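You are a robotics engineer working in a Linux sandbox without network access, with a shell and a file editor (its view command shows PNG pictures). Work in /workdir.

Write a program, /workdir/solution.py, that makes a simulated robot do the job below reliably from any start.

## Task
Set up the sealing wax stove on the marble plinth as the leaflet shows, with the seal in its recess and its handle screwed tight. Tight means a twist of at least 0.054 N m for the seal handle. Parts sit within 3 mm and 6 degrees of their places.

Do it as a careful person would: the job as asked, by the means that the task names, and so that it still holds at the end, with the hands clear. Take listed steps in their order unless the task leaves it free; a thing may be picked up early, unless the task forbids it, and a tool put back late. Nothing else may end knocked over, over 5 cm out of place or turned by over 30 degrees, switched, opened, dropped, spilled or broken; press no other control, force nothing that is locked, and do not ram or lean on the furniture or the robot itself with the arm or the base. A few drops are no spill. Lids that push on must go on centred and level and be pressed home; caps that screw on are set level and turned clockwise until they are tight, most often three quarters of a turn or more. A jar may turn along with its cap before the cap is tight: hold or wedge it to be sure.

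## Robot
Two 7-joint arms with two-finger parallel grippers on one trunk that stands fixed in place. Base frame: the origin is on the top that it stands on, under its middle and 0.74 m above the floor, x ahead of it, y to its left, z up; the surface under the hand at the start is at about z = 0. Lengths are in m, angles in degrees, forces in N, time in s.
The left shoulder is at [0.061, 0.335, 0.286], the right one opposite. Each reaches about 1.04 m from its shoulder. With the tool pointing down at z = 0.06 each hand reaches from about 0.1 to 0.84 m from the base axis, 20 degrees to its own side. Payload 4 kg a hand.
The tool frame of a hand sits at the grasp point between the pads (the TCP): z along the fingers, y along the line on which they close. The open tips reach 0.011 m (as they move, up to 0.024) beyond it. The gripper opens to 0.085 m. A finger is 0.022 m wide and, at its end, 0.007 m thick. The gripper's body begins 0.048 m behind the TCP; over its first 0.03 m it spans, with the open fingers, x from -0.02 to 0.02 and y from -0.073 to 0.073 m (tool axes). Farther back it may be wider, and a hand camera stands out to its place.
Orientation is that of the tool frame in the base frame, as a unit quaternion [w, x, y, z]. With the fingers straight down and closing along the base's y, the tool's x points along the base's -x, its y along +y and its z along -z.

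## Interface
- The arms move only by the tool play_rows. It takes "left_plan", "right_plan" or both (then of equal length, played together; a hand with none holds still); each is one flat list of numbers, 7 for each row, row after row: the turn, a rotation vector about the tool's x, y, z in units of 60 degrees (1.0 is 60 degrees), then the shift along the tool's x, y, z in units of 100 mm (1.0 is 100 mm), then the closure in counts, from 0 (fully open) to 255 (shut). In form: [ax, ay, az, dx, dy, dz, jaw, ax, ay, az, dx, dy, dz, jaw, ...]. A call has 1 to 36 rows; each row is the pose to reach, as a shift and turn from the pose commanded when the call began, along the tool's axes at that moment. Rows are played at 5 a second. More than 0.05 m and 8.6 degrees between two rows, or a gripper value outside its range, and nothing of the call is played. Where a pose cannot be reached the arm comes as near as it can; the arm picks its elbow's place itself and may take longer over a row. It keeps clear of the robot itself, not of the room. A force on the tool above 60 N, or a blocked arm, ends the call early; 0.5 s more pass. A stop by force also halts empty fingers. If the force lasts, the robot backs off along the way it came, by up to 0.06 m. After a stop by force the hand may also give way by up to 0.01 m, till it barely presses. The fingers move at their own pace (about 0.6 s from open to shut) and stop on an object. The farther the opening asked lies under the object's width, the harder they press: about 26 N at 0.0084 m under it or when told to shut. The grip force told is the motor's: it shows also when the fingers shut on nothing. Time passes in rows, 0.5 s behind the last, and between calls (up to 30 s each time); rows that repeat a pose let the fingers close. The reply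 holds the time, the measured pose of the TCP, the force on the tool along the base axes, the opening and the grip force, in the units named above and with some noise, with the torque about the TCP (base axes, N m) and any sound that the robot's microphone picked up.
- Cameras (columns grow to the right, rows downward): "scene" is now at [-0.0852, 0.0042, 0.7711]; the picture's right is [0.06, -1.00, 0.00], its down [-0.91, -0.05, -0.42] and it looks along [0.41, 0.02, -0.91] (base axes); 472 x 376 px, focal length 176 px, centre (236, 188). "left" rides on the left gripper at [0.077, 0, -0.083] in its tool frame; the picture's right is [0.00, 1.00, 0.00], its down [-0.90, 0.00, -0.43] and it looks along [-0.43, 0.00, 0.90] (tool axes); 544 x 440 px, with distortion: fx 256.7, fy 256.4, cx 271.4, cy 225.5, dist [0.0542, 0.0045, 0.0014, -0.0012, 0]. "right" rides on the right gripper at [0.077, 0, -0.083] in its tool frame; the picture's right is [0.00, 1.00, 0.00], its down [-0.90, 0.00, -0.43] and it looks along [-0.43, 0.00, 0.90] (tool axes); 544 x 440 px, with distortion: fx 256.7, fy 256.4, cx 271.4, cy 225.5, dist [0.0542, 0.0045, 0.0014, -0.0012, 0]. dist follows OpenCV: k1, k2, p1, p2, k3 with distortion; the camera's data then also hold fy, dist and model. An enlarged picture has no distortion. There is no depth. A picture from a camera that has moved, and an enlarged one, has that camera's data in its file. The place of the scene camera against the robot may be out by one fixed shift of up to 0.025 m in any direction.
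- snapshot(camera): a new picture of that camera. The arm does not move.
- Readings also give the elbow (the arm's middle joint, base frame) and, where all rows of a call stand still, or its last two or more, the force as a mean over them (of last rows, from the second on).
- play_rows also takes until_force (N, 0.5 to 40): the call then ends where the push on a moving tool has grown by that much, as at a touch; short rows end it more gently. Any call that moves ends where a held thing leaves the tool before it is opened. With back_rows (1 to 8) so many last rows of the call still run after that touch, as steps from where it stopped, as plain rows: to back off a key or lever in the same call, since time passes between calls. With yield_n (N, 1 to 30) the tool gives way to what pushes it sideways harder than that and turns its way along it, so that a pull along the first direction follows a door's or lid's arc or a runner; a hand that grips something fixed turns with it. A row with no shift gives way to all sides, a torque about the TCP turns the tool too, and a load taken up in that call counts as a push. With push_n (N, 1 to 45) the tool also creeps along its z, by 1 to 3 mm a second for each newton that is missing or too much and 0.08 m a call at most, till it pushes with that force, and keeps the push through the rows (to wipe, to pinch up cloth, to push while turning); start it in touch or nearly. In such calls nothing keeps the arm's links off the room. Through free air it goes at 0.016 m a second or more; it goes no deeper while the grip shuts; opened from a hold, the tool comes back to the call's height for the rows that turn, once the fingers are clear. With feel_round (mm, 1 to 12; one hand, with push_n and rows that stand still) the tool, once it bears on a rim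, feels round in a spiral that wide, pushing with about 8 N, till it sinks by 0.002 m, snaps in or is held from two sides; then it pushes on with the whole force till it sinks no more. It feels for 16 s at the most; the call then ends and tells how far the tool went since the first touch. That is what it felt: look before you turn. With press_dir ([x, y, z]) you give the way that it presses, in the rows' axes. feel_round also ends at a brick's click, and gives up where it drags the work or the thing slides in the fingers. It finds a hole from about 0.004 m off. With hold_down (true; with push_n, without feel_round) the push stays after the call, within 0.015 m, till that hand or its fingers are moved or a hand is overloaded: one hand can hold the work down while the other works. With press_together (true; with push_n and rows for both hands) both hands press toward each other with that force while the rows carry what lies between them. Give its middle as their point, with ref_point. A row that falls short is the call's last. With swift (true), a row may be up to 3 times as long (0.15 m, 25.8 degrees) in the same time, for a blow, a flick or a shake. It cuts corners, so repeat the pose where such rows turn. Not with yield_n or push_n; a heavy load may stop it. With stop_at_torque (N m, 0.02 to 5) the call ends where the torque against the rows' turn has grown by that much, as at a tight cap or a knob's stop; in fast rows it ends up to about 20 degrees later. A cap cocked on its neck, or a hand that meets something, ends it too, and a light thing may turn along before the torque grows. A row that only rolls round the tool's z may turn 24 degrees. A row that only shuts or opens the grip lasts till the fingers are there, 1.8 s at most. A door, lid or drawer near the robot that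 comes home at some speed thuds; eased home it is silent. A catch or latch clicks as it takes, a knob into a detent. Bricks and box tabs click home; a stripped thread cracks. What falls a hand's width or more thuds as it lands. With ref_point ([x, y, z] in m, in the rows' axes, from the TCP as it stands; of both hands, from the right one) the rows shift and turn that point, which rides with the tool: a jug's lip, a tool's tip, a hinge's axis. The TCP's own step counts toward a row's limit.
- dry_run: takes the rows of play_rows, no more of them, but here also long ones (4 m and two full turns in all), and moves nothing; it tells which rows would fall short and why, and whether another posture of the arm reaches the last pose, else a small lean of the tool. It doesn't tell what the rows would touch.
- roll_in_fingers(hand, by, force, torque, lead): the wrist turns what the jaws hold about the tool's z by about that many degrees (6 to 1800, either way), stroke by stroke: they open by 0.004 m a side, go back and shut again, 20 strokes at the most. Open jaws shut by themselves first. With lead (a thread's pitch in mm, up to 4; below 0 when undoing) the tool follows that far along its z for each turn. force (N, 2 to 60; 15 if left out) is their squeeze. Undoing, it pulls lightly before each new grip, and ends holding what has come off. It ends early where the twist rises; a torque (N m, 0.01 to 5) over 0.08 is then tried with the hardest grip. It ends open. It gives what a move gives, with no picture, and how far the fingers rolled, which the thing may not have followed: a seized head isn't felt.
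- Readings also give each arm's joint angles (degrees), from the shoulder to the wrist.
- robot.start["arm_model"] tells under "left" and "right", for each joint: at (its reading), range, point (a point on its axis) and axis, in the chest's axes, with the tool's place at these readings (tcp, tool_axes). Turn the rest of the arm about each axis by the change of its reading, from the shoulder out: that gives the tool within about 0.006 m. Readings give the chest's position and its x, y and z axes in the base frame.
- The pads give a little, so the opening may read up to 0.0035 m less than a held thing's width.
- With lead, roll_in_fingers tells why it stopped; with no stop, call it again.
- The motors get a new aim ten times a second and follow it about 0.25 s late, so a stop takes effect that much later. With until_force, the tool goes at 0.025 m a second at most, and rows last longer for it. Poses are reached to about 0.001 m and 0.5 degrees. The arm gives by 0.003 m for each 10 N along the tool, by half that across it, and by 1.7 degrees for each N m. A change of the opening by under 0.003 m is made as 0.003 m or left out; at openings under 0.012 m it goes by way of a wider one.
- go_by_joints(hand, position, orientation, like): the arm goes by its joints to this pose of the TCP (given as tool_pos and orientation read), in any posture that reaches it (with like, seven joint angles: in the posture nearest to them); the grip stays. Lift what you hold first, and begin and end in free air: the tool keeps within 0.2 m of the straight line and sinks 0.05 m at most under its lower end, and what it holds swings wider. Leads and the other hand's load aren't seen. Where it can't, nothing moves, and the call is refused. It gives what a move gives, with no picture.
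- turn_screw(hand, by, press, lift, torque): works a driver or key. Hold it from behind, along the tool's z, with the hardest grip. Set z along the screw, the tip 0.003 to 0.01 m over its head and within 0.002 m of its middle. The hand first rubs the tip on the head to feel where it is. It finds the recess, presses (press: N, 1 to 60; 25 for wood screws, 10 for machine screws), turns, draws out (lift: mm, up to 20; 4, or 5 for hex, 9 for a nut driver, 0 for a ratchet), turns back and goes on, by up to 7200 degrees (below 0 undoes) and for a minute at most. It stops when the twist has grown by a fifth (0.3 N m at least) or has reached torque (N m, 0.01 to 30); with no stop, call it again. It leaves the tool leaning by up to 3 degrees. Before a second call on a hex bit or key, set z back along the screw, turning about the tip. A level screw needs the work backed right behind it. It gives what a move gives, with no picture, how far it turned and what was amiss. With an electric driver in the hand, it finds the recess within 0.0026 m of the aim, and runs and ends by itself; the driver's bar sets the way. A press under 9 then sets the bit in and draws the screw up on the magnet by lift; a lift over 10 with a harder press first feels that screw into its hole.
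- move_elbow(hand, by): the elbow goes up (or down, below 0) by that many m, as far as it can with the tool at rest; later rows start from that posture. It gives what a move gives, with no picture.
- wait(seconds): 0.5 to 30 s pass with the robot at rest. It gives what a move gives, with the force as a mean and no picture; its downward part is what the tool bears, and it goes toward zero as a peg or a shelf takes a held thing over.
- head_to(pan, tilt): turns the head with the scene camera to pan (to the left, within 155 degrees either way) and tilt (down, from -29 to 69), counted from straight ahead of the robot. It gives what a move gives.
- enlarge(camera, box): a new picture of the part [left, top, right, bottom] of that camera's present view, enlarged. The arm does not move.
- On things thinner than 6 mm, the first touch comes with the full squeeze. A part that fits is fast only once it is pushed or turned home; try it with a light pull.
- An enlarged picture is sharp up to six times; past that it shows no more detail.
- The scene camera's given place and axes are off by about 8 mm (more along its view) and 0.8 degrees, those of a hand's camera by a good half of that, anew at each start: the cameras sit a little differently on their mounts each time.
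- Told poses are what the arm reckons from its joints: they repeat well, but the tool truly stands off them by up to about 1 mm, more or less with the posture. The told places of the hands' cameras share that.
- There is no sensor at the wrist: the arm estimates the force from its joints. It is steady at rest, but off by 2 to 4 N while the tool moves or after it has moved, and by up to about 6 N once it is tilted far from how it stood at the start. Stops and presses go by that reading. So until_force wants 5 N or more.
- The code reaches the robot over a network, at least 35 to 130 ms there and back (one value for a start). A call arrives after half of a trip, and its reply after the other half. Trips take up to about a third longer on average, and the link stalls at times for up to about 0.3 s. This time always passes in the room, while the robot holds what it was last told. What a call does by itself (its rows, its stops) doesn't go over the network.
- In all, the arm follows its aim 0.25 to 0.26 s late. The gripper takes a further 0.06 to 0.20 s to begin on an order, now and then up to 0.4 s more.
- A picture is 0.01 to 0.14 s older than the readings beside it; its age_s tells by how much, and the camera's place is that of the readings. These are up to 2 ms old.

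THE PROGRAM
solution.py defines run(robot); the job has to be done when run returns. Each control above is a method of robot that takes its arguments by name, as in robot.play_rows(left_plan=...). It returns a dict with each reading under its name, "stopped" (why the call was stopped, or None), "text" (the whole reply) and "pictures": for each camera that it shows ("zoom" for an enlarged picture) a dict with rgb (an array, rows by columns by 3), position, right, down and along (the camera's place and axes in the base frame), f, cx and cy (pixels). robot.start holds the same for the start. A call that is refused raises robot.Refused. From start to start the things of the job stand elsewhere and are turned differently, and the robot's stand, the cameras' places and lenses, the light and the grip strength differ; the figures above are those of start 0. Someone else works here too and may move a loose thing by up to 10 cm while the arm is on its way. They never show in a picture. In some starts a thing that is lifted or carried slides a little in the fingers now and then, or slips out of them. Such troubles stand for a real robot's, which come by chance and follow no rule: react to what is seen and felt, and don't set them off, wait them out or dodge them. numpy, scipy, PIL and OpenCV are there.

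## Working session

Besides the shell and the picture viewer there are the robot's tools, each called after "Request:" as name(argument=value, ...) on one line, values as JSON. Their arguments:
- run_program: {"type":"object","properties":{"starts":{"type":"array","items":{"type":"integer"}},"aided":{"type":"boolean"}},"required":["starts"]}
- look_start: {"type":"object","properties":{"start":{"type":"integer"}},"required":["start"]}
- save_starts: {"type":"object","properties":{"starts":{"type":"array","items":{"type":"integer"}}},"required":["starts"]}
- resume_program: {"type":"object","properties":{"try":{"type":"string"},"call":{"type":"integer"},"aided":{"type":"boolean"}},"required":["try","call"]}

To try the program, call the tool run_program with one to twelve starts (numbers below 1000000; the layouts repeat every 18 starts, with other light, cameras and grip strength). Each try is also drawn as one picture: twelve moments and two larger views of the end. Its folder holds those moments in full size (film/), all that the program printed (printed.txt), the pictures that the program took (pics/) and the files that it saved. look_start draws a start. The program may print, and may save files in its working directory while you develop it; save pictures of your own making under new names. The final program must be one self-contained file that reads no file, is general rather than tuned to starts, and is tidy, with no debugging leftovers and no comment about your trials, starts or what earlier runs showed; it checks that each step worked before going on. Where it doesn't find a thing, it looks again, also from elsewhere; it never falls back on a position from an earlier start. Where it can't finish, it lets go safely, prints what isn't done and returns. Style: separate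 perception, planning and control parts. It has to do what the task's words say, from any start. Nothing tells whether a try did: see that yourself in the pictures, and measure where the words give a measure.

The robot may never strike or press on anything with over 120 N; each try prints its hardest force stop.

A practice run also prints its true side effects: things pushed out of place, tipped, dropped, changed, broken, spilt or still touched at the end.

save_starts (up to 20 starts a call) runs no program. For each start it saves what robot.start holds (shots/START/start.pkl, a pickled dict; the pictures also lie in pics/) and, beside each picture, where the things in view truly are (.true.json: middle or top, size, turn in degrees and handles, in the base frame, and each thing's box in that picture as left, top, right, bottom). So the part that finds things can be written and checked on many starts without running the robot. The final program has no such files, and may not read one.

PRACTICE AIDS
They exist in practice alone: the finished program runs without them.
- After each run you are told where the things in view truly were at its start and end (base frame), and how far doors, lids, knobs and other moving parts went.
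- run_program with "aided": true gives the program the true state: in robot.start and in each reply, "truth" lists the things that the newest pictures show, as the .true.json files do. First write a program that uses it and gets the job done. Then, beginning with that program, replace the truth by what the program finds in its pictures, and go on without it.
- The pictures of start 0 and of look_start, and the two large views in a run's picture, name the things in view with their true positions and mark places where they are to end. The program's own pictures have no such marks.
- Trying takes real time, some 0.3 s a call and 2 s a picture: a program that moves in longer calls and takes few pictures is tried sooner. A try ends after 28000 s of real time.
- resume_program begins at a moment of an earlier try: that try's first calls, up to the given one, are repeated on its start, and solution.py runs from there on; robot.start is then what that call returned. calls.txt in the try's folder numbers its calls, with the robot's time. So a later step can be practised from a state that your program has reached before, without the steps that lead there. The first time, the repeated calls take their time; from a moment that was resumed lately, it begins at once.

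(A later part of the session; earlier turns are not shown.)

```bash
cd /workdir && cat src/30_planning.py
```

```text
# ======================================================================================
# Planning: what the arms reach, how to hold a part, where to put it, and the way there
# ======================================================================================

SHOULDERS = {"left": np.array([0.061, 0.335, 0.286]), "right": np.array([0.061, -0.335, 0.286])}
TABLE_HALVES = {"left": np.array([0.20, 0.16, 0.0]), "right": np.array([0.20, -0.21, 0.0])}
UPPER_ARM, FOREARM, WRIST_TO_TOOL = 0.421, 0.3144, 0.3095
FINGER_PLAY = 9  # mm that the jaws open wider than a part
STAND_OFF = at(0, 0, -70)  # where the hand waits before a grasp and after it
ROW_SHIFT, ROW_TURN = 0.04, 8.0
SWIVELS = (0, -25, 25, -50, 50)  # of the elbow from its highest place, about the line from shoulder to wrist
LINK_RADIUS, LONGEST_HOP = 0.048, 75
# What a travelling hand keeps clear of everything. A loaded one goes lower, so that a fall is short.
ROOM, CARRYING_ROOM, LEAST_ROOM = 20 * MM, 10 * MM, 3 * MM
LIFTS = np.r_[0:100:8, 100:300:20] * MM
BLOCKED = 1e4  # what a way without room costs
BULGES = (0, 0.05, -0.05, 0.11, -0.11, 0.18, -0.18)  # by which a way may swing out sideways

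MAST = Shape("mast", [Round(DARK, [(0, 51), (60, 51), (70, 45), (800, 45)]),
                      Block(DARK, (300, 200, 800), at(-130, 0, 400))])
TRUNK = Shape("trunk", MAST.solids + [Round(WHITE, [(0, 46), (340, 46)], shift(shoulder * [1, 1, 0]))
                                      for shoulder in SHOULDERS.values()])

# The pads close on point, where the part is width wide; their tips reach one of bites beyond it
# and one of offsets to the side (all mm). They close across its z, unless it is held lengthwise.
Hold = namedtuple("Hold", "point width bites offsets cost lengthwise", defaults=[(0,), 0, False])
# The part sinks by depth into its seat and is pressed on by up to press (both mm), with the tool
# leaning by lean at most. Between two grasps it can be set down on the board at any of tilts, each at its cost.
Handling = namedtuple("Handling", "holds depth press lean tilts")
HANDLING = {
    TEA_LIGHT: Handling([Hold((0, 0, 8), 38, (6, 1, -1), (0, 5, -5)), Hold((0, 0, 8), 16, (4, -6), (0,), 4, True)],
                        5, 3, 15, {0: 0, 15: 2, 90: 11, 180: 25}),
    PILLAR: Handling([Hold((0, 0, z), 12, (10, 4, 1), cost=cost) for z, cost in ((45, 0), (21, 0.2), (55, 1), (11, 1))]
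                     + [Hold((0, 0, z), 6, (4, 1), cost=4) for z in (-2, 68)]
                     + [Hold((0, 0, 33), 66, (4, 2), (0, 7, -7), 5, True)],
                     9, 3, 62, {90: 0, 0: 15}),
    PLATE: Handling([Hold((0, 0, 4), 58, (7, 2), (0, 12, -12))], 9, 3, 15, {0: 0}),
    SPOON: Handling([Hold((x, 0, 8.7), 12, (6, 3.5), (0, 7, -7), cost) for x, cost in ((-58, 0), (-68, 0.4), (-78, 1))],
                    9, -1.5, 25, {0: 0, 45: 4, 70: 6, 169: 20}),
    HEAD: Handling([Hold((0, 0, 7), 24, (5, 2, -1), (0, 4, -4))], 6, 3, 15, {0: 0, 15: 2, 30: 4, 90: 11, 125: 16}),
    HANDLE: Handling([Hold((0, 0, 57), 29, (10, 6), (0, 5, -5)), Hold((0, 0, 7), 19, (6, 4), (0, 5, -5), 2),
                      Hold((0, 0, 37.5), 75, (6, 3), (0, 5, -5), 6, True)],
                     4, 3, 3, {0: 0, 84: 10}),
}

Posture = namedtuple("Posture", "joints cost")
Stance = namedtuple("Stance", "points axes tool")  # where the joints and the tool are
Grip = namedtuple("Grip", "pose width")  # the tool's pose in the part's frame, and the part's width in mm
Transfer = namedtuple("Transfer", "side grip goal")


def lean_of(tools):
    return angle_between(tools[..., :3, 2], -Z)


def raised(pose, height):
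    return shift(height * Z) @ pose


def angle_about(axis, a, b):
    return np.degrees(np.arctan2((np.cross(a, b) * axis).sum(-1), (a * b).sum(-1)))


def posture(side, tools, swivel):
    """Rough joint angles for these tool poses, and a cost that grows towards the arm's limits, to infinity."""
    pointing, shoulder = tools[..., :3, 2], SHOULDERS[side]
    to_wrist = tools[..., :3, 3] - WRIST_TO_TOOL * pointing - shoulder
    stretch, along = length(to_wrist)[..., None], unit(to_wrist)
    hinge = unit(np.cross(Z, along))
    outward = np.cos(np.radians(swivel)) * np.cross(along, hinge) + np.sin(np.radians(swivel)) * hinge
    cosine = np.clip((UPPER_ARM ** 2 - FOREARM ** 2 + stretch ** 2) / (2 * stretch * UPPER_ARM), -1, 1)
    upper = cosine * along + np.sqrt(1 - cosine ** 2) * outward
    fore = unit(to_wrist - UPPER_ARM * upper)
    elbow_axis, wrist_axis = np.cross(outward, along), unit(np.cross(fore, pointing))
    shoulder_axis = unit(np.cross(Z, upper))
    shoulder_axis *= np.where((shoulder_axis * elbow_axis).sum(-1) < 0, -1, 1)[..., None]
    sense = np.sign(shoulder[1])
    joints = [sense * angle_about(Z, shoulder_axis, Y), angle_about(shoulder_axis, Z, upper),
              sense * angle_about(upper, shoulder_axis, elbow_axis), angle_between(upper, fore),
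              sense * angle_about(fore, elbow_axis, wrist_axis), angle_between(fore, pointing),
              sense * angle_about(pointing, wrist_axis, -tools[..., :3, 1])]
    elbow = shoulder + UPPER_ARM * upper
    from_mast = MAST.distance(np.array([elbow - 0.12 * upper, elbow, elbow + 0.15 * fore, elbow + 0.3 * fore])).min(0)
    cost = (lean_of(tools) / 40) ** 2 + (swivel / 60) ** 2
    for value, easy, limit in ((abs(joints[0]), 110, 168), (joints[1], 10, -15), (abs(joints[2]), 45, 120),
                               (joints[3], 135, 143), (joints[3], 84, 36), (abs(joints[4]), 60, 160),
                               (joints[5], 90, 112), (joints[5], 35, 12), (abs(joints[6]), 105, 168),
                               (from_mast, 0.12, 0.07)):
        share = np.maximum((value - easy) / (limit - easy), 0)
        cost += np.where(share > 1, np.inf, 2 * share ** 2)
    return Posture(np.stack(joints, -1), cost)


def easiest(side, tools, *nearby):
    """The posture for each tool pose whose swivel does best for it and the nearby poses together."""
    postures = [[posture(side, poses, swivel) for poses in (tools, *nearby)] for swivel in SWIVELS]
    joints = np.array([row[0].joints for row in postures])
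    costs = np.array([[each.cost for each in row] for row in postures]).mean(1)
    return Posture(np.take_along_axis(joints, costs.argmin(0)[None, ..., None], 0)[0], costs.min(0))


def journey(before, after):
    """A rough cost of moving an arm between two sets of joint angles."""
    return abs(after - before).max(-1) / 200


class Chain:
    """An arm's joints, as the robot describes them."""

    def __init__(self, model, chest):
        self.angles, self.limits = np.array(model["at"]), np.array(model["range"])
        self.points, self.axes = np.add(model["point"], chest), unit(np.array(model["axis"]))
        self.tool = shift(np.add(model["tcp"], chest)) @ turn(rotation_vector(np.transpose(model["tool_axes"])))

    def stance(self, joints):
        pose, points, axes = np.eye(4), [], []
        for point, axis, change in zip(self.points, self.axes, joints - self.angles):
            points.append(carry(pose, point))
            axes.append(pose[:3, :3] @ axis)
            pose = pose @ turn_about(point, axis, change)
        return Stance(np.array(points), np.array(axes), pose @ self.tool)

    def solve(self, target, joints):
        """The joint angles near these that bring the tool to the target; None if there are none."""
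        for _ in range(12):
            points, axes, tool = self.stance(joints)
            error = np.r_[(target - tool)[:3, 3], 0.3 * np.radians(rotation_vector(target @ inverse(tool)))]
            if length(error) < 0.02 * MM:
                return joints if (abs(joints - self.limits.mean(1)) < np.ptp(self.limits, axis=1) / 2).all() else None
            slopes = np.c_[np.cross(axes, tool[:3, 3] - points), 0.3 * axes]
            joints = joints + np.degrees(slopes @ np.linalg.solve(slopes.T @ slopes + 1e-4 * np.eye(6), error))
        return None

    def spine(self, joints):
        """Points along the middle of the upper arm and the forearm."""
        shoulder, elbow, wrist = self.stance(joints).points[[1, 3, 5]]
        return np.vstack([np.linspace(shoulder, elbow, 9)[3:], np.linspace(elbow, wrist, 7)[1:]])

    def links(self, joints):
        """The upper arm and the forearm, as things in another arm's way."""
        corners = self.stance(joints).points[[1, 3, 5]]
        for start, end in zip(corners, corners[1:]):
            radius, reach = LINK_RADIUS / MM, length(end - start) / MM
            link = Shape("link", [Round(WHITE, [(-radius, radius), (reach + radius, radius)])])
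            yield Thing(link, shift(start) @ turn(*aligning(Z, end - start)))


def hand_points(tool, gap_mm):
    """Points on the hand, and the margin that each wants: the farther from the tips, the more."""
    skin = hand(gap_mm).skin
    return carry(tool, skin), 0.06 * (skin[:, 2].max() - skin[:, 2])


def obstacles(scene, *left_out):
    fixed = [scene.board, scene.leaflet] if scene.board else []
    return [Thing(TRUNK, np.eye(4))] + fixed + scene.others(*left_out)


def clearance(things, points, margins=0.0, enough=ROOM):
    """How far each set of points stays from the table and the things, beyond the margins; enough at most."""
    margins, flat = np.broadcast_to(margins, points.shape[:-1]), points.reshape(-1, 3)
    gaps, reach = np.minimum(points[..., 2] - margins, enough), enough + margins.max()
    least, most = flat.min(0), flat.max(0)
    for thing in things:
        corners = carry(thing.pose, thing.shape.corners)
        low, high = corners.min(0) - reach, corners.max(0) + reach
        if (low < most).all() and (least < high).all():
            near = ((low < points) & (points < high)).all(-1)
            gaps[near] = np.minimum(gaps[near], thing.distance(points[near]) - margins[near])
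    return gaps.min(-1)


def crowding(things, tool, width):
    """The cost of coming to this pose and closing the hand there: infinite where it would run into something."""
    least = np.inf
    for pose, gap_mm in ((tool, width + FINGER_PLAY), (tool, width), (tool @ STAND_OFF, width + FINGER_PLAY)):
        least = min(least, clearance(things, *hand_points(pose, gap_mm)))
        if least < -1.5 * MM:
            return np.inf
    return 2 * np.exp((0.5 - least / MM) / 1.5)


def hand_frames(thing, hold):
    """The ways to turn a hand for the hold, in the thing's frame: the jaws about level, the fingers pointing down."""
    order, up = thing.shape.order, thing.pose[2, :3]
    first = Y if order else unit(np.cross(up if abs(up[2]) < 0.95 else thing.pose[0, :3], Z))
    across = [carry(turn(Z, spin), first) for spin in range(0, 360, {0: 15, 1: 180, 4: 90}[order])]
    for closing in (Z, -Z) if hold.lengthwise else across:
        if abs(closing @ up) < 0.5:
            down, frame = unit(closing * (closing @ up) - up), at(*hold.point)
            frame[:3, :3] = np.c_[np.cross(closing, down), closing, down]
            yield frame


def grasps(thing):
    """The grips in which the thing can be taken from above, and their costs."""
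    grips, costs = [], []
    for hold in HANDLING[thing.shape].holds:
        frames = np.reshape(list(hand_frames(thing, hold)), (-1, 4, 4))
        for lean, bite, offset in product(range(-60, 61, 10), hold.bites, hold.offsets):
            approach = turn(Y, lean) @ at(offset, 0, bite - tip_reach(hold.width * MM) / MM)
            grips += [Grip(pose, hold.width) for pose in frames @ approach]
            costs += [hold.cost + 0.08 * (hold.bites[0] - bite) + 1.5 * (bite < 0) + 0.05 * abs(offset)] * len(frames)
    behind_fingers = [max(0, -carry(inverse(grip.pose), thing.shape.middle)[0]) for grip in grips]
    return grips, np.array(costs) + 40 * np.array(behind_fingers)


@dataclass
class Goals:
    """Poses to bring a part to, their costs, and how far the tool may lean there."""
    poses: np.ndarray
    costs: np.ndarray
    lean: float = 70.0


def seat_goals(shape, seat):
    poses = np.array([seat @ turn(Z, spin) for spin in range(0, 360, 360 // shape.order if shape.order else 15)])
    poses = np.vstack([poses, poses @ shape.end_for_end]) if shape.reversible else poses
    return Goals(poses, np.zeros(len(poses)), HANDLING[shape].lean)


def open_places(scene, thing, count=5):
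    """Places on the board with room all round for the hand, near the thing and the plinth."""
    grid = product(span(-0.10, 0.06, 0.02), span(-0.36, 0.36, 0.02), [BOARD_TOP + 8 * MM])
    places = carry(scene.board.pose, np.array(list(grid)))
    others = scene.others(thing)
    room = np.min([other.distance(places) for other in others], 0) - thing.shape.radius
    tools = np.array([shift(place + 0.06 * Z) @ turn(X, 180) for place in places])
    costs = np.minimum(*(easiest(side, tools).cost for side in SHOULDERS)) + np.exp((0.04 - room) / 0.012)
    for anchor in [thing] + [other for other in others if other.shape is PLINTH]:
        costs += 2 * length(places - anchor.middle)
    chosen = []
    for k in np.argsort(costs):
        if len(chosen) < count and room[k] > 0.012 and all(length(places[k] - place) > 0.07 for place, _ in chosen):
            chosen.append((places[k], costs[k]))
    return chosen


def regrasp_strain(pose):
    """How hard it is to come at a lying thing from between above and its top, so as to set it upright."""
    axis, tilt = aligning(Z, pose[:3, 2])
    slanted = shift(pose[:3, 3]) @ turn(axis, min(tilt / 2, 48))
    tools = np.array([slanted @ turn(Z, heading(pose[:3, 2]) + yaw) @ turn(X, 180) for yaw in (0, 180)])
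    return min(6, *(easiest(side, tools).cost.min() for side in SHOULDERS))


def tipped(pose, axis, tilt):
    """The pose turned, chiefly about the level axis, till its z is so far from upright."""
    rough = turn(axis, tilt - angle_between(pose[:3, 2], Z)) @ pose
    return turn(*aligning(rough[:3, 2], carry(turn(axis, tilt), Z))) @ rough


def staging_goals(scene, thing, tool=None):
    """Poses on the open board in which the thing can wait for another grasp; the more upright the better.

    tool is the pose of the hand that has it already. At a pinch, that sets it down as it is.
    """
    shape, (axis, tilt) = thing.shape, aligning(Z, thing.pose[:3, 2])
    axes, tilts = [axis], HANDLING[shape].tilts
    if abs(tilt - 90) > 72 and not shape.order:  # it stands on an end, and may be tipped to any side
        axes = [X] if tool is None else [unit(tool[:3, 1] * [sign, sign, 0]) for sign in (1, -1)]
    rests = [(tipped(thing.pose, axis, new), price) for axis, (new, price) in product(axes, tilts.items())
             if new < tilt + 14 or shape.reversible or tool is not None]
    rests += [] if tool is None else [(thing.pose, 40)]
    poses, costs = [], []
    for (place, cost), (pose, price) in product(open_places(scene, thing), rests):
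        rest = Thing(shape, pose)
        for yaw in range(0, 360, 30):
            poses.append(shift([*place[:2], BOARD_TOP]) @ turn(Z, yaw) @ shift([*-rest.middle[:2], -rest.bottom]) @ pose)
            costs.append(cost + price + (regrasp_strain(poses[-1]) if pose[2, 2] < 0.7 else 0))
    return Goals(np.reshape(poses, (-1, 4, 4)), np.array(costs))


@lru_cache(maxsize=None)
def hand_corners(gap_mm):
    skin = hand(gap_mm).skin
    return skin[ConvexHull(skin).vertices].astype(np.float32)


def transfers(scene, thing, goals, arms, held=None):
    """Ways to bring the thing to one of the goals, the best first.

    arms maps each side that may do it to its joint angles; held is the grip if it has the thing already.
    """
    things, known = obstacles(scene, thing), {}
    grips, grip_costs = ([held], 0) if held else grasps(thing)
    if not grips or not len(goals.poses):
        return

    def crowded(tool, width):
        key = (width, *np.round(tool[:3] * [50, 50, 50, 2000]).ravel())
        if key not in known:
            known[key] = crowding(things, tool, width)
        return known[key]

    poses = np.array([grip.pose for grip in grips])
    picks, puts = thing.pose @ poses, goals.poses[:, None] @ poses
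    possible, widths = lean_of(puts) <= goals.lean, np.array([grip.width for grip in grips])
    for width in set(widths.tolist()):
        tools = puts[chosen := possible & (widths == width)]
        lowest = (tools[:, 2, :3].astype(np.float32) @ hand_corners(width).T).min(1) + tools[:, 2, 3]
        possible[chosen] = lowest > BOARD_TOP
    possible = np.nonzero(possible)
    costs = np.full((len(arms), *puts.shape[:2]), np.inf)
    for k, (side, joints) in enumerate(arms.items()):
        pick, put = (easiest(side, tools, tools @ STAND_OFF) for tools in (picks, puts[possible]))
        costs[k][possible] = put.cost + journey(pick.joints[possible[1]], put.joints)
        costs[k] += goals.costs[:, None] + grip_costs
        if not held:
            costs[k] += pick.cost + 2 * journey(joints, pick.joints)
    pick_checked, put_checked = np.full(len(grips), bool(held)), np.zeros(puts.shape[:2], bool)
    while len(known) < 2000:
        arm, goal, grasp = np.unravel_index(costs.argmin(), costs.shape)
        width = grips[grasp].width
        if np.isinf(costs[arm, goal, grasp]):
            return
        if not pick_checked[grasp]:
            fits = thing.distance(hand_points(picks[grasp], width + FINGER_PLAY)[0]).min() > 2 * MM
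            costs[:, :, grasp] += crowded(picks[grasp], width) if fits else np.inf
            pick_checked[grasp] = True
        elif not put_checked[goal, grasp]:
            costs[:, goal, grasp] += crowded(puts[goal, grasp], width)
            put_checked[goal, grasp] = True
        else:
            yield Transfer(list(arms)[arm], grips[grasp], goals.poses[goal])
            alike = effort(puts[goal, grasp], puts) if held else effort(picks[grasp], picks)
            costs[arm] = np.where(alike < 0.05, np.inf, costs[arm])


def effort(a, b):
    """A rough cost of moving the tool between two poses."""
    cosine = ((a[..., :3, :3] * b[..., :3, :3]).sum((-1, -2)) - 1) / 2
    return np.arccos(np.clip(cosine, -1, 1)) / 6 + length(a[..., :3, 3] - b[..., :3, 3])


def apart(a, b):
    """The distance and the angle between two poses."""
    return length(a[:3, 3] - b[:3, 3]), length(rotation_vector(inverse(a) @ b))


def line(start, end, step=ROW_SHIFT):
    """The poses of a straight move, one for each row."""
    distance, angle = apart(start, end)
    turning = rotation_vector(inverse(start) @ end)
    count = max(1, int(np.ceil(max(distance / step, angle / ROW_TURN))))
    return [shift((end - start)[:3, 3] * share) @ start @ turn(turning, share)
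            for share in np.arange(1, count + 1) / count]


class Router:
    """Finds ways for one arm, with its hand and its load, among the things."""

    def __init__(self, chain, things, gap_mm, load=None):
        """load: the points of what the hand holds, in the tool's frame."""
        self.chain, self.things, self.loaded = chain, things, load is not None
        self.room = CARRYING_ROOM if self.loaded else ROOM
        self.points, self.margins = (column[::3] for column in hand_points(np.eye(4), gap_mm))
        if self.loaded:
            self.points, self.margins = np.vstack([self.points, load]), np.r_[self.margins, np.zeros(len(load))]

    def tools(self, joints):
        return np.array([self.chain.stance(each).tool for each in joints])

    def gaps(self, tools):
        points = self.points @ tools[:, :3, :3].transpose(0, 2, 1) + tools[:, None, :3, 3]
        return clearance(self.things, points, self.margins, self.room)

    def route(self, here, end, headroom):
        """The joint angles to go by from here to end, or None if there is no clear way."""
        here = np.clip(here, *(self.chain.limits + [3, -3]).T)
        stations = np.linspace(here, end, 3 + int(length((end - here) * [1, 1, 1, 1, 0.6, 0.6, 0.25]) / 2.5))
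        direct, ways = self.tools(stations), []
        for bulge in BULGES:
            tools, first, last = self.bent(direct, bulge)
            if cells := self.course(self.cramp(tools, direct), first, last, headroom):
                stops, levels = np.transpose(cells)
                tools = tools[stops]
                tools[:, 2, 3] += LIFTS[levels]
                lack = self.room - self.gaps(tools)
                cost = tools[:, 2, 3].mean() + 0.15 * abs(bulge) + 3 * lack.max() + 10 * lack.mean()
                ways.append((cost, tools, stations[stops]))
                if not self.loaded and lack.max() < self.room / 2:
                    break
        for _, tools, near in sorted(ways, key=lambda way: way[0]):
            path = [self.chain.solve(tool, joints) for tool, joints in zip(tools, near)]
            if all(joints is not None for joints in path) and self.links_clear(path):
                return self.hops(np.array(path))
        return None

    def bent(self, direct, bulge):
        """The poses swung out sideways, and with a load lowered to the lower end; the levels of the two ends."""
        tools, ends = direct.copy(), direct[[0, -1], :3, 3]
        sideways = unit(np.cross(Z, ends[1] - ends[0]))
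        tools[:, :3, 3] += np.outer(np.sin(np.linspace(0, np.pi, len(tools))), bulge * sideways)
        if not self.loaded:
            return tools, 0, 0
        levels = abs(LIFTS[:, None] - ends[:, 2] + ends[:, 2].min()).argmin(0)
        tools[:, 2, 3] = np.linspace(*(ends[:, 2] - LIFTS[levels]), len(tools))
        return tools, *levels

    def cramp(self, tools, direct):
        """What the lack of room costs for each pose at each level of LIFTS."""
        first, last = self.gaps(direct[[0, -1]])
        gain = (0.7 * np.arange(len(tools)) - 1) * MM  # a way from a cramped end may take a while to get clear
        least = np.minimum(LEAST_ROOM, np.minimum(first + gain, last + gain[::-1]))
        gaps = np.array([self.gaps(raised(tools, lift)) for lift in LIFTS])
        return np.where(gaps > least, 12 * (self.room - gaps), BLOCKED).T

    @staticmethod
    def course(cramp, first, last, headroom):
        """The cheapest course from the first level to the last, as (pose, level) cells; none if it is blocked.

        It rises before it moves on and sinks after, and only where both poses have room for that.
        """
        stops = [0, *range(len(cramp)), len(cramp) - 1]
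        totals, origins = np.where(np.arange(len(LIFTS)) == first, 0, BLOCKED), []
        for a, b in zip(stops, stops[1:]):
            passage = np.cumsum(np.maximum(cramp[a], cramp[b]) + 0.002)
            options = totals[:, None] + abs(passage[:, None] - passage)
            origins.append(options.argmin(0))
            totals = options.min(0) + cramp[b] + abs(LIFTS - headroom)
        cells, level = [], last
        for a, b, origin in reversed(list(zip(stops, stops[1:], origins))):
            before = origin[level]
            cells += [(b, level)] + [(a, k) for k in range(level, before, -1)]
            cells += [(b, k) for k in range(level, before + 1)]
            level = before
        return list(dict.fromkeys([(0, first)] + cells[::-1])) if totals[last] < BLOCKED else []

    def links_clear(self, path):
        spines = np.array([self.chain.spine(joints) for joints in path])
        gaps = clearance(self.things, spines, LINK_RADIUS)
        return gaps.min() > min(2 * LEAST_ROOM, gaps[0] - MM, gaps[-1] - MM)

    def hops(self, path):
        """A few of the path's joint angles, between which the arm may go straight without losing room or height."""
        if len(path) < 3:
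            return [path[-1]]
        planned, straight = self.tools(path), self.tools(np.linspace(path[0], path[-1], len(path)))
        astray = (straight - planned)[:, :3, 3]
        too_high = self.loaded and astray[:, 2].max() > 15 * MM
        too_near = (self.gaps(straight) < self.gaps(planned) - 2 * MM).any()
        if not too_high and not too_near and abs(path[-1] - path[0])[:6].max() < LONGEST_HOP:
            return [path[-1]]
        split = 1 + length(astray[1:-1]).argmax() if too_high or too_near else len(path) // 2
        return self.hops(path[:split + 1]) + self.hops(path[split:])


def end_postures(chain, side, here, target, then):
    """Joint angles at the target, the best first, from which the poses in then are in reach as well."""
    options = [posture(side, np.array([target, *then]), swivel) for swivel in SWIVELS]
    for cost, joints in sorted(((cost.mean() + journey(here, joints[0]), joints[0]) for joints, cost in options),
                               key=lambda option: option[0]):
        if np.isfinite(cost) and (joints := chain.solve(target, joints)) is not None:
            yield joints


def vantage(point, height, yaw=0.0, lean=0.0):
    """The tool pose that puts the camera so high, looking at point from the side given by yaw."""
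    tool = turn(Z, yaw) @ turn(Y, lean) @ turn(X, 180)
    camera = tool @ CAMERA_MOUNT
    eye = point + camera[:3, 2] * (height - point[2]) / camera[2, 2]
    return shift(eye - camera[:3, 3]) @ tool


def vantages(sides, point, height, yaws, leans):
    """For each yaw that can be had, the arm and the tool pose that look at point most easily.

    sides is called for the arms to choose from, the handier one first.
    """
    for yaw in yaws:
        order = sides()
        side, tool = min(((side, vantage(point, height, yaw, lean)) for side, lean in product(order, leans)),
                         key=lambda option: easiest(*option).cost + 1.5 * order.index(option[0]))
        if np.isfinite(easiest(side, tool).cost):
            yield side, tool


def lookouts(sides, point):
    """Where to search the table from: over the point first, then over each quarter, from one side after another."""
    quarters = [*TABLE_HALVES.values(), np.array([0.20, 0.55, 0]), np.array([0.20, -0.58, 0])]
    aims = [point * [1, 1, 0]] + sorted(quarters, key=lambda aim: length(aim - point))
    for yaw, aim in product((0, 90, -90, 180), aims):
        yield from vantages(sides, aim, 0.40, [yaw], (-12, 7))


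def parking(side, joints):
    """Where an arm waits at its side of the table, turned so that it gets there soon."""
    place = shift([0.30, 0.58 * np.sign(SHOULDERS[side][1]), 0.22])
    tools = np.array([place @ turn(Z, yaw) @ turn(X, 180) for yaw in range(0, 360, 30)])
    postures = easiest(side, tools)
    return tools[(postures.cost + journey(joints, postures.joints)).argmin()]
```

```bash
cd /workdir && cat src/40_control.py
```

```text
# ======================================================================================
# Control: moving the arms, holding things, and taking pictures
# ======================================================================================

WIDE_OPEN = 85  # mm
TOUCH = 8  # N
WIDE_BOX, FINGER_BOX = [50, 0, 494, 359], [121, 196, 421, 439]


class Trouble(Exception):
    """A step has gone wrong, and may be tried again."""


class Balked(Trouble):
    """The robot wouldn't take a call, or the arm didn't get where it was sent."""


class Dropped(Trouble):
    """What a hand held is no longer in it."""


class Shifted(Trouble):
    """What a hand holds has slid so far that the fingers have it by another part."""


class Hopeless(Trouble):
    """Trying again won't help."""


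class Arm:
    """One arm with its hand and camera. It shares the latest readings with the other arm."""

    def __init__(self, robot, side, readings):
        self.robot, self.side, self.readings = robot, side, readings
        self.chain = Chain(readings["arm_model"][side], readings["chest position"])
        self.camera = Camera(CAMERA_MOUNT)
        self.opening = WIDE_OPEN  # what the jaws are told, in mm
        self.load, self.grip = None, None
        self.at_rest = True

    def reading(self, name):
        return self.readings[f"{self.side}_{name}"]

    @property
    def pose(self):
        w, *vector = self.reading("orientation")
        return shift(self.reading("tool_pos")) @ turn(Rotation.from_quat([*vector, w]).as_rotvec(degrees=True))

    @property
    def joints(self):
        return np.array(self.reading("joint angles"))

    @property
    def gap(self):
        return self.reading("finger_gap")

    def call(self, control, **arguments):
        try:
            reply = getattr(self.robot, control)(**arguments)
        except self.robot.Refused as refusal:
            raise Balked(f"{control} was refused: {refusal}") from refusal
        self.readings.update(reply)
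        return reply

    def act(self, control, **arguments):
        """Makes a call that moves the arm, keeps track of its load, and tells why it was stopped, if it was."""
        stopped = self.call(control, **arguments)["stopped"]
        self.at_rest = False
        if self.load:
            self.load.pose = self.pose @ inverse(self.grip.pose)
            if not self.holds(self.grip.width):
                self.call("wait", seconds=1.0)
                if self.gap > 2 * MM:
                    self.grip = self.grip._replace(width=round(self.gap / MM))
                    raise Shifted("it has slid in the fingers")
                self.load = None
                raise Dropped("it has slipped out of the fingers")
        return stopped

    def holds(self, width):
        return -4.5 < self.gap / MM - width < 2.5

    def rows(self, poses):
        """The poses as the plan of a call that begins now."""
        into, rows, turning = inverse(self.pose), [], np.zeros(3)
        for pose in poses:
            short = rotation_vector(into @ pose)
            turning = min((short, short - 360 * unit(short)), key=lambda way: length(way - turning))
            rows += [*turning / 60, *(into @ pose)[:3, 3] / 0.1, 255 * (1 - self.opening / 85.5)]
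        return {f"{self.side}_plan": [float(value) for value in rows]}

    def follow(self, poses, **options):
        for first in range(0, len(poses), 36):
            if stopped := self.act("play_rows", **self.rows(poses[first:first + 36]), **options):
                return stopped
        return None

    def check_arrival(self, target, stopped):
        distance, angle = apart(self.pose, target)
        if stopped or distance > 6 * MM or angle > 4:
            raise Balked(f"the {self.side} hand fell short of its aim ({stopped})")

    def move_to(self, target):
        self.check_arrival(target, self.follow(line(self.pose, target)))

    def move_joints(self, joints):
        target = self.chain.stance(joints).tool
        orientation = np.roll(Rotation.from_matrix(target[:3, :3]).as_quat(), 1)
        self.check_arrival(target, self.act("go_by_joints", hand=self.side, position=target[:3, 3].tolist(),
                                            orientation=orientation.tolist(), like=joints.tolist()))

    def creep(self, via, target, step, tolerance):
        """Goes by way of via to the target, but stops at a touch. Tells whether it came within tolerance."""
        poses = line(self.pose, via) + [via] + line(via, target, step)
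        for _ in range(2):
            self.follow(poses, until_force=TOUCH)
            if apart(self.pose, target)[0] < tolerance:
                return True
            poses = line(self.pose, target, 2 * MM)
        return False

    def feel_way_in(self):
        """Feels round for the opening on whose rim the load bears, and pushes it down into it."""
        down = [float(value) for value in -self.pose[2, :3]]
        self.act("play_rows", **self.rows([self.pose] * 3), push_n=11, feel_round=4, press_dir=down)

    def roll_till_tight(self, pitch, torque):
        """Screws what is between the fingers down its thread; tells whether the twist rose to the torque."""
        for _ in range(3):
            if stopped := self.act("roll_in_fingers", hand=self.side, by=1800, lead=pitch, force=15, torque=torque):
                return "twist" in stopped
        return False

    def set_jaws(self, opening):
        self.opening = opening
        self.act("play_rows", **self.rows([self.pose] * 2))
        self.at_rest = True

    def picture(self, box):
        if not self.at_rest:
            self.set_jaws(self.opening)
        return self.call("enlarge", camera=self.side, box=[float(value) for value in box])["pictures"]["zoom"]

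    def view(self, box):
        picture = self.picture(box)
        return View(picture, self.camera, self.pose, self.gap)

    def look(self, point, radius):
        """An enlarged view of a ball about point; a wide one if that is out of sight."""
        return self.view(self.camera.box(self.pose, point, radius) or WIDE_BOX)


class Arms:
    """Both arms in the scene. While one works, the other waits at its side of the table."""

    def __init__(self, robot, scene):
        readings = dict(robot.start)
        self.scene, self.by_side = scene, {side: Arm(robot, side, readings) for side in SHOULDERS}
        self.working = "right"

    def __iter__(self):
        return iter(self.by_side.values())

    def other(self, arm):
        return next(other for other in self if other is not arm)

    def free_sides(self):
        """The sides whose hands are empty, the one at work first."""
        return sorted((arm.side for arm in self if not arm.load), key=lambda side: side != self.working)

    def router(self, arm, opening):
        other = self.other(arm)
        things = obstacles(self.scene, arm.load) + [Thing(hand(round(other.gap / MM)), other.pose)]
        things += other.chain.links(other.joints)
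        if arm.load:
            return Router(arm.chain, things, arm.grip.width, carry(inverse(arm.grip.pose), arm.load.shape.skin[::3]))
        return Router(arm.chain, things, min(arm.opening, opening))

    def travel(self, arm, target, opening=None, then=()):
        """Takes a hand to the target, if there is a clear way and the poses in then are in reach from there."""
        opening = arm.opening if opening is None else opening
        router = self.router(arm, opening)
        for headroom in (0, 0.06):
            ends = end_postures(arm.chain, arm.side, arm.joints, target, then)
            way = next(filter(None, (router.route(arm.joints, end, headroom) for end in ends)), None)
            if way is None:
                break
            if opening < arm.opening:
                arm.set_jaws(opening)
            with suppress(Balked):
                for joints in way:
                    arm.move_joints(joints)
                arm.opening = opening
                return True
        return False

    def park(self, arm):
        target = parking(arm.side, arm.joints)
        if apart(arm.pose, target)[0] > 0.03 and not self.travel(arm, target):
            raise Trouble(f"the {arm.side} arm finds no way to its side")

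    def take_turn(self, side):
        arm, self.working = self.by_side[side], side
        self.park(self.other(arm))
        return arm
```

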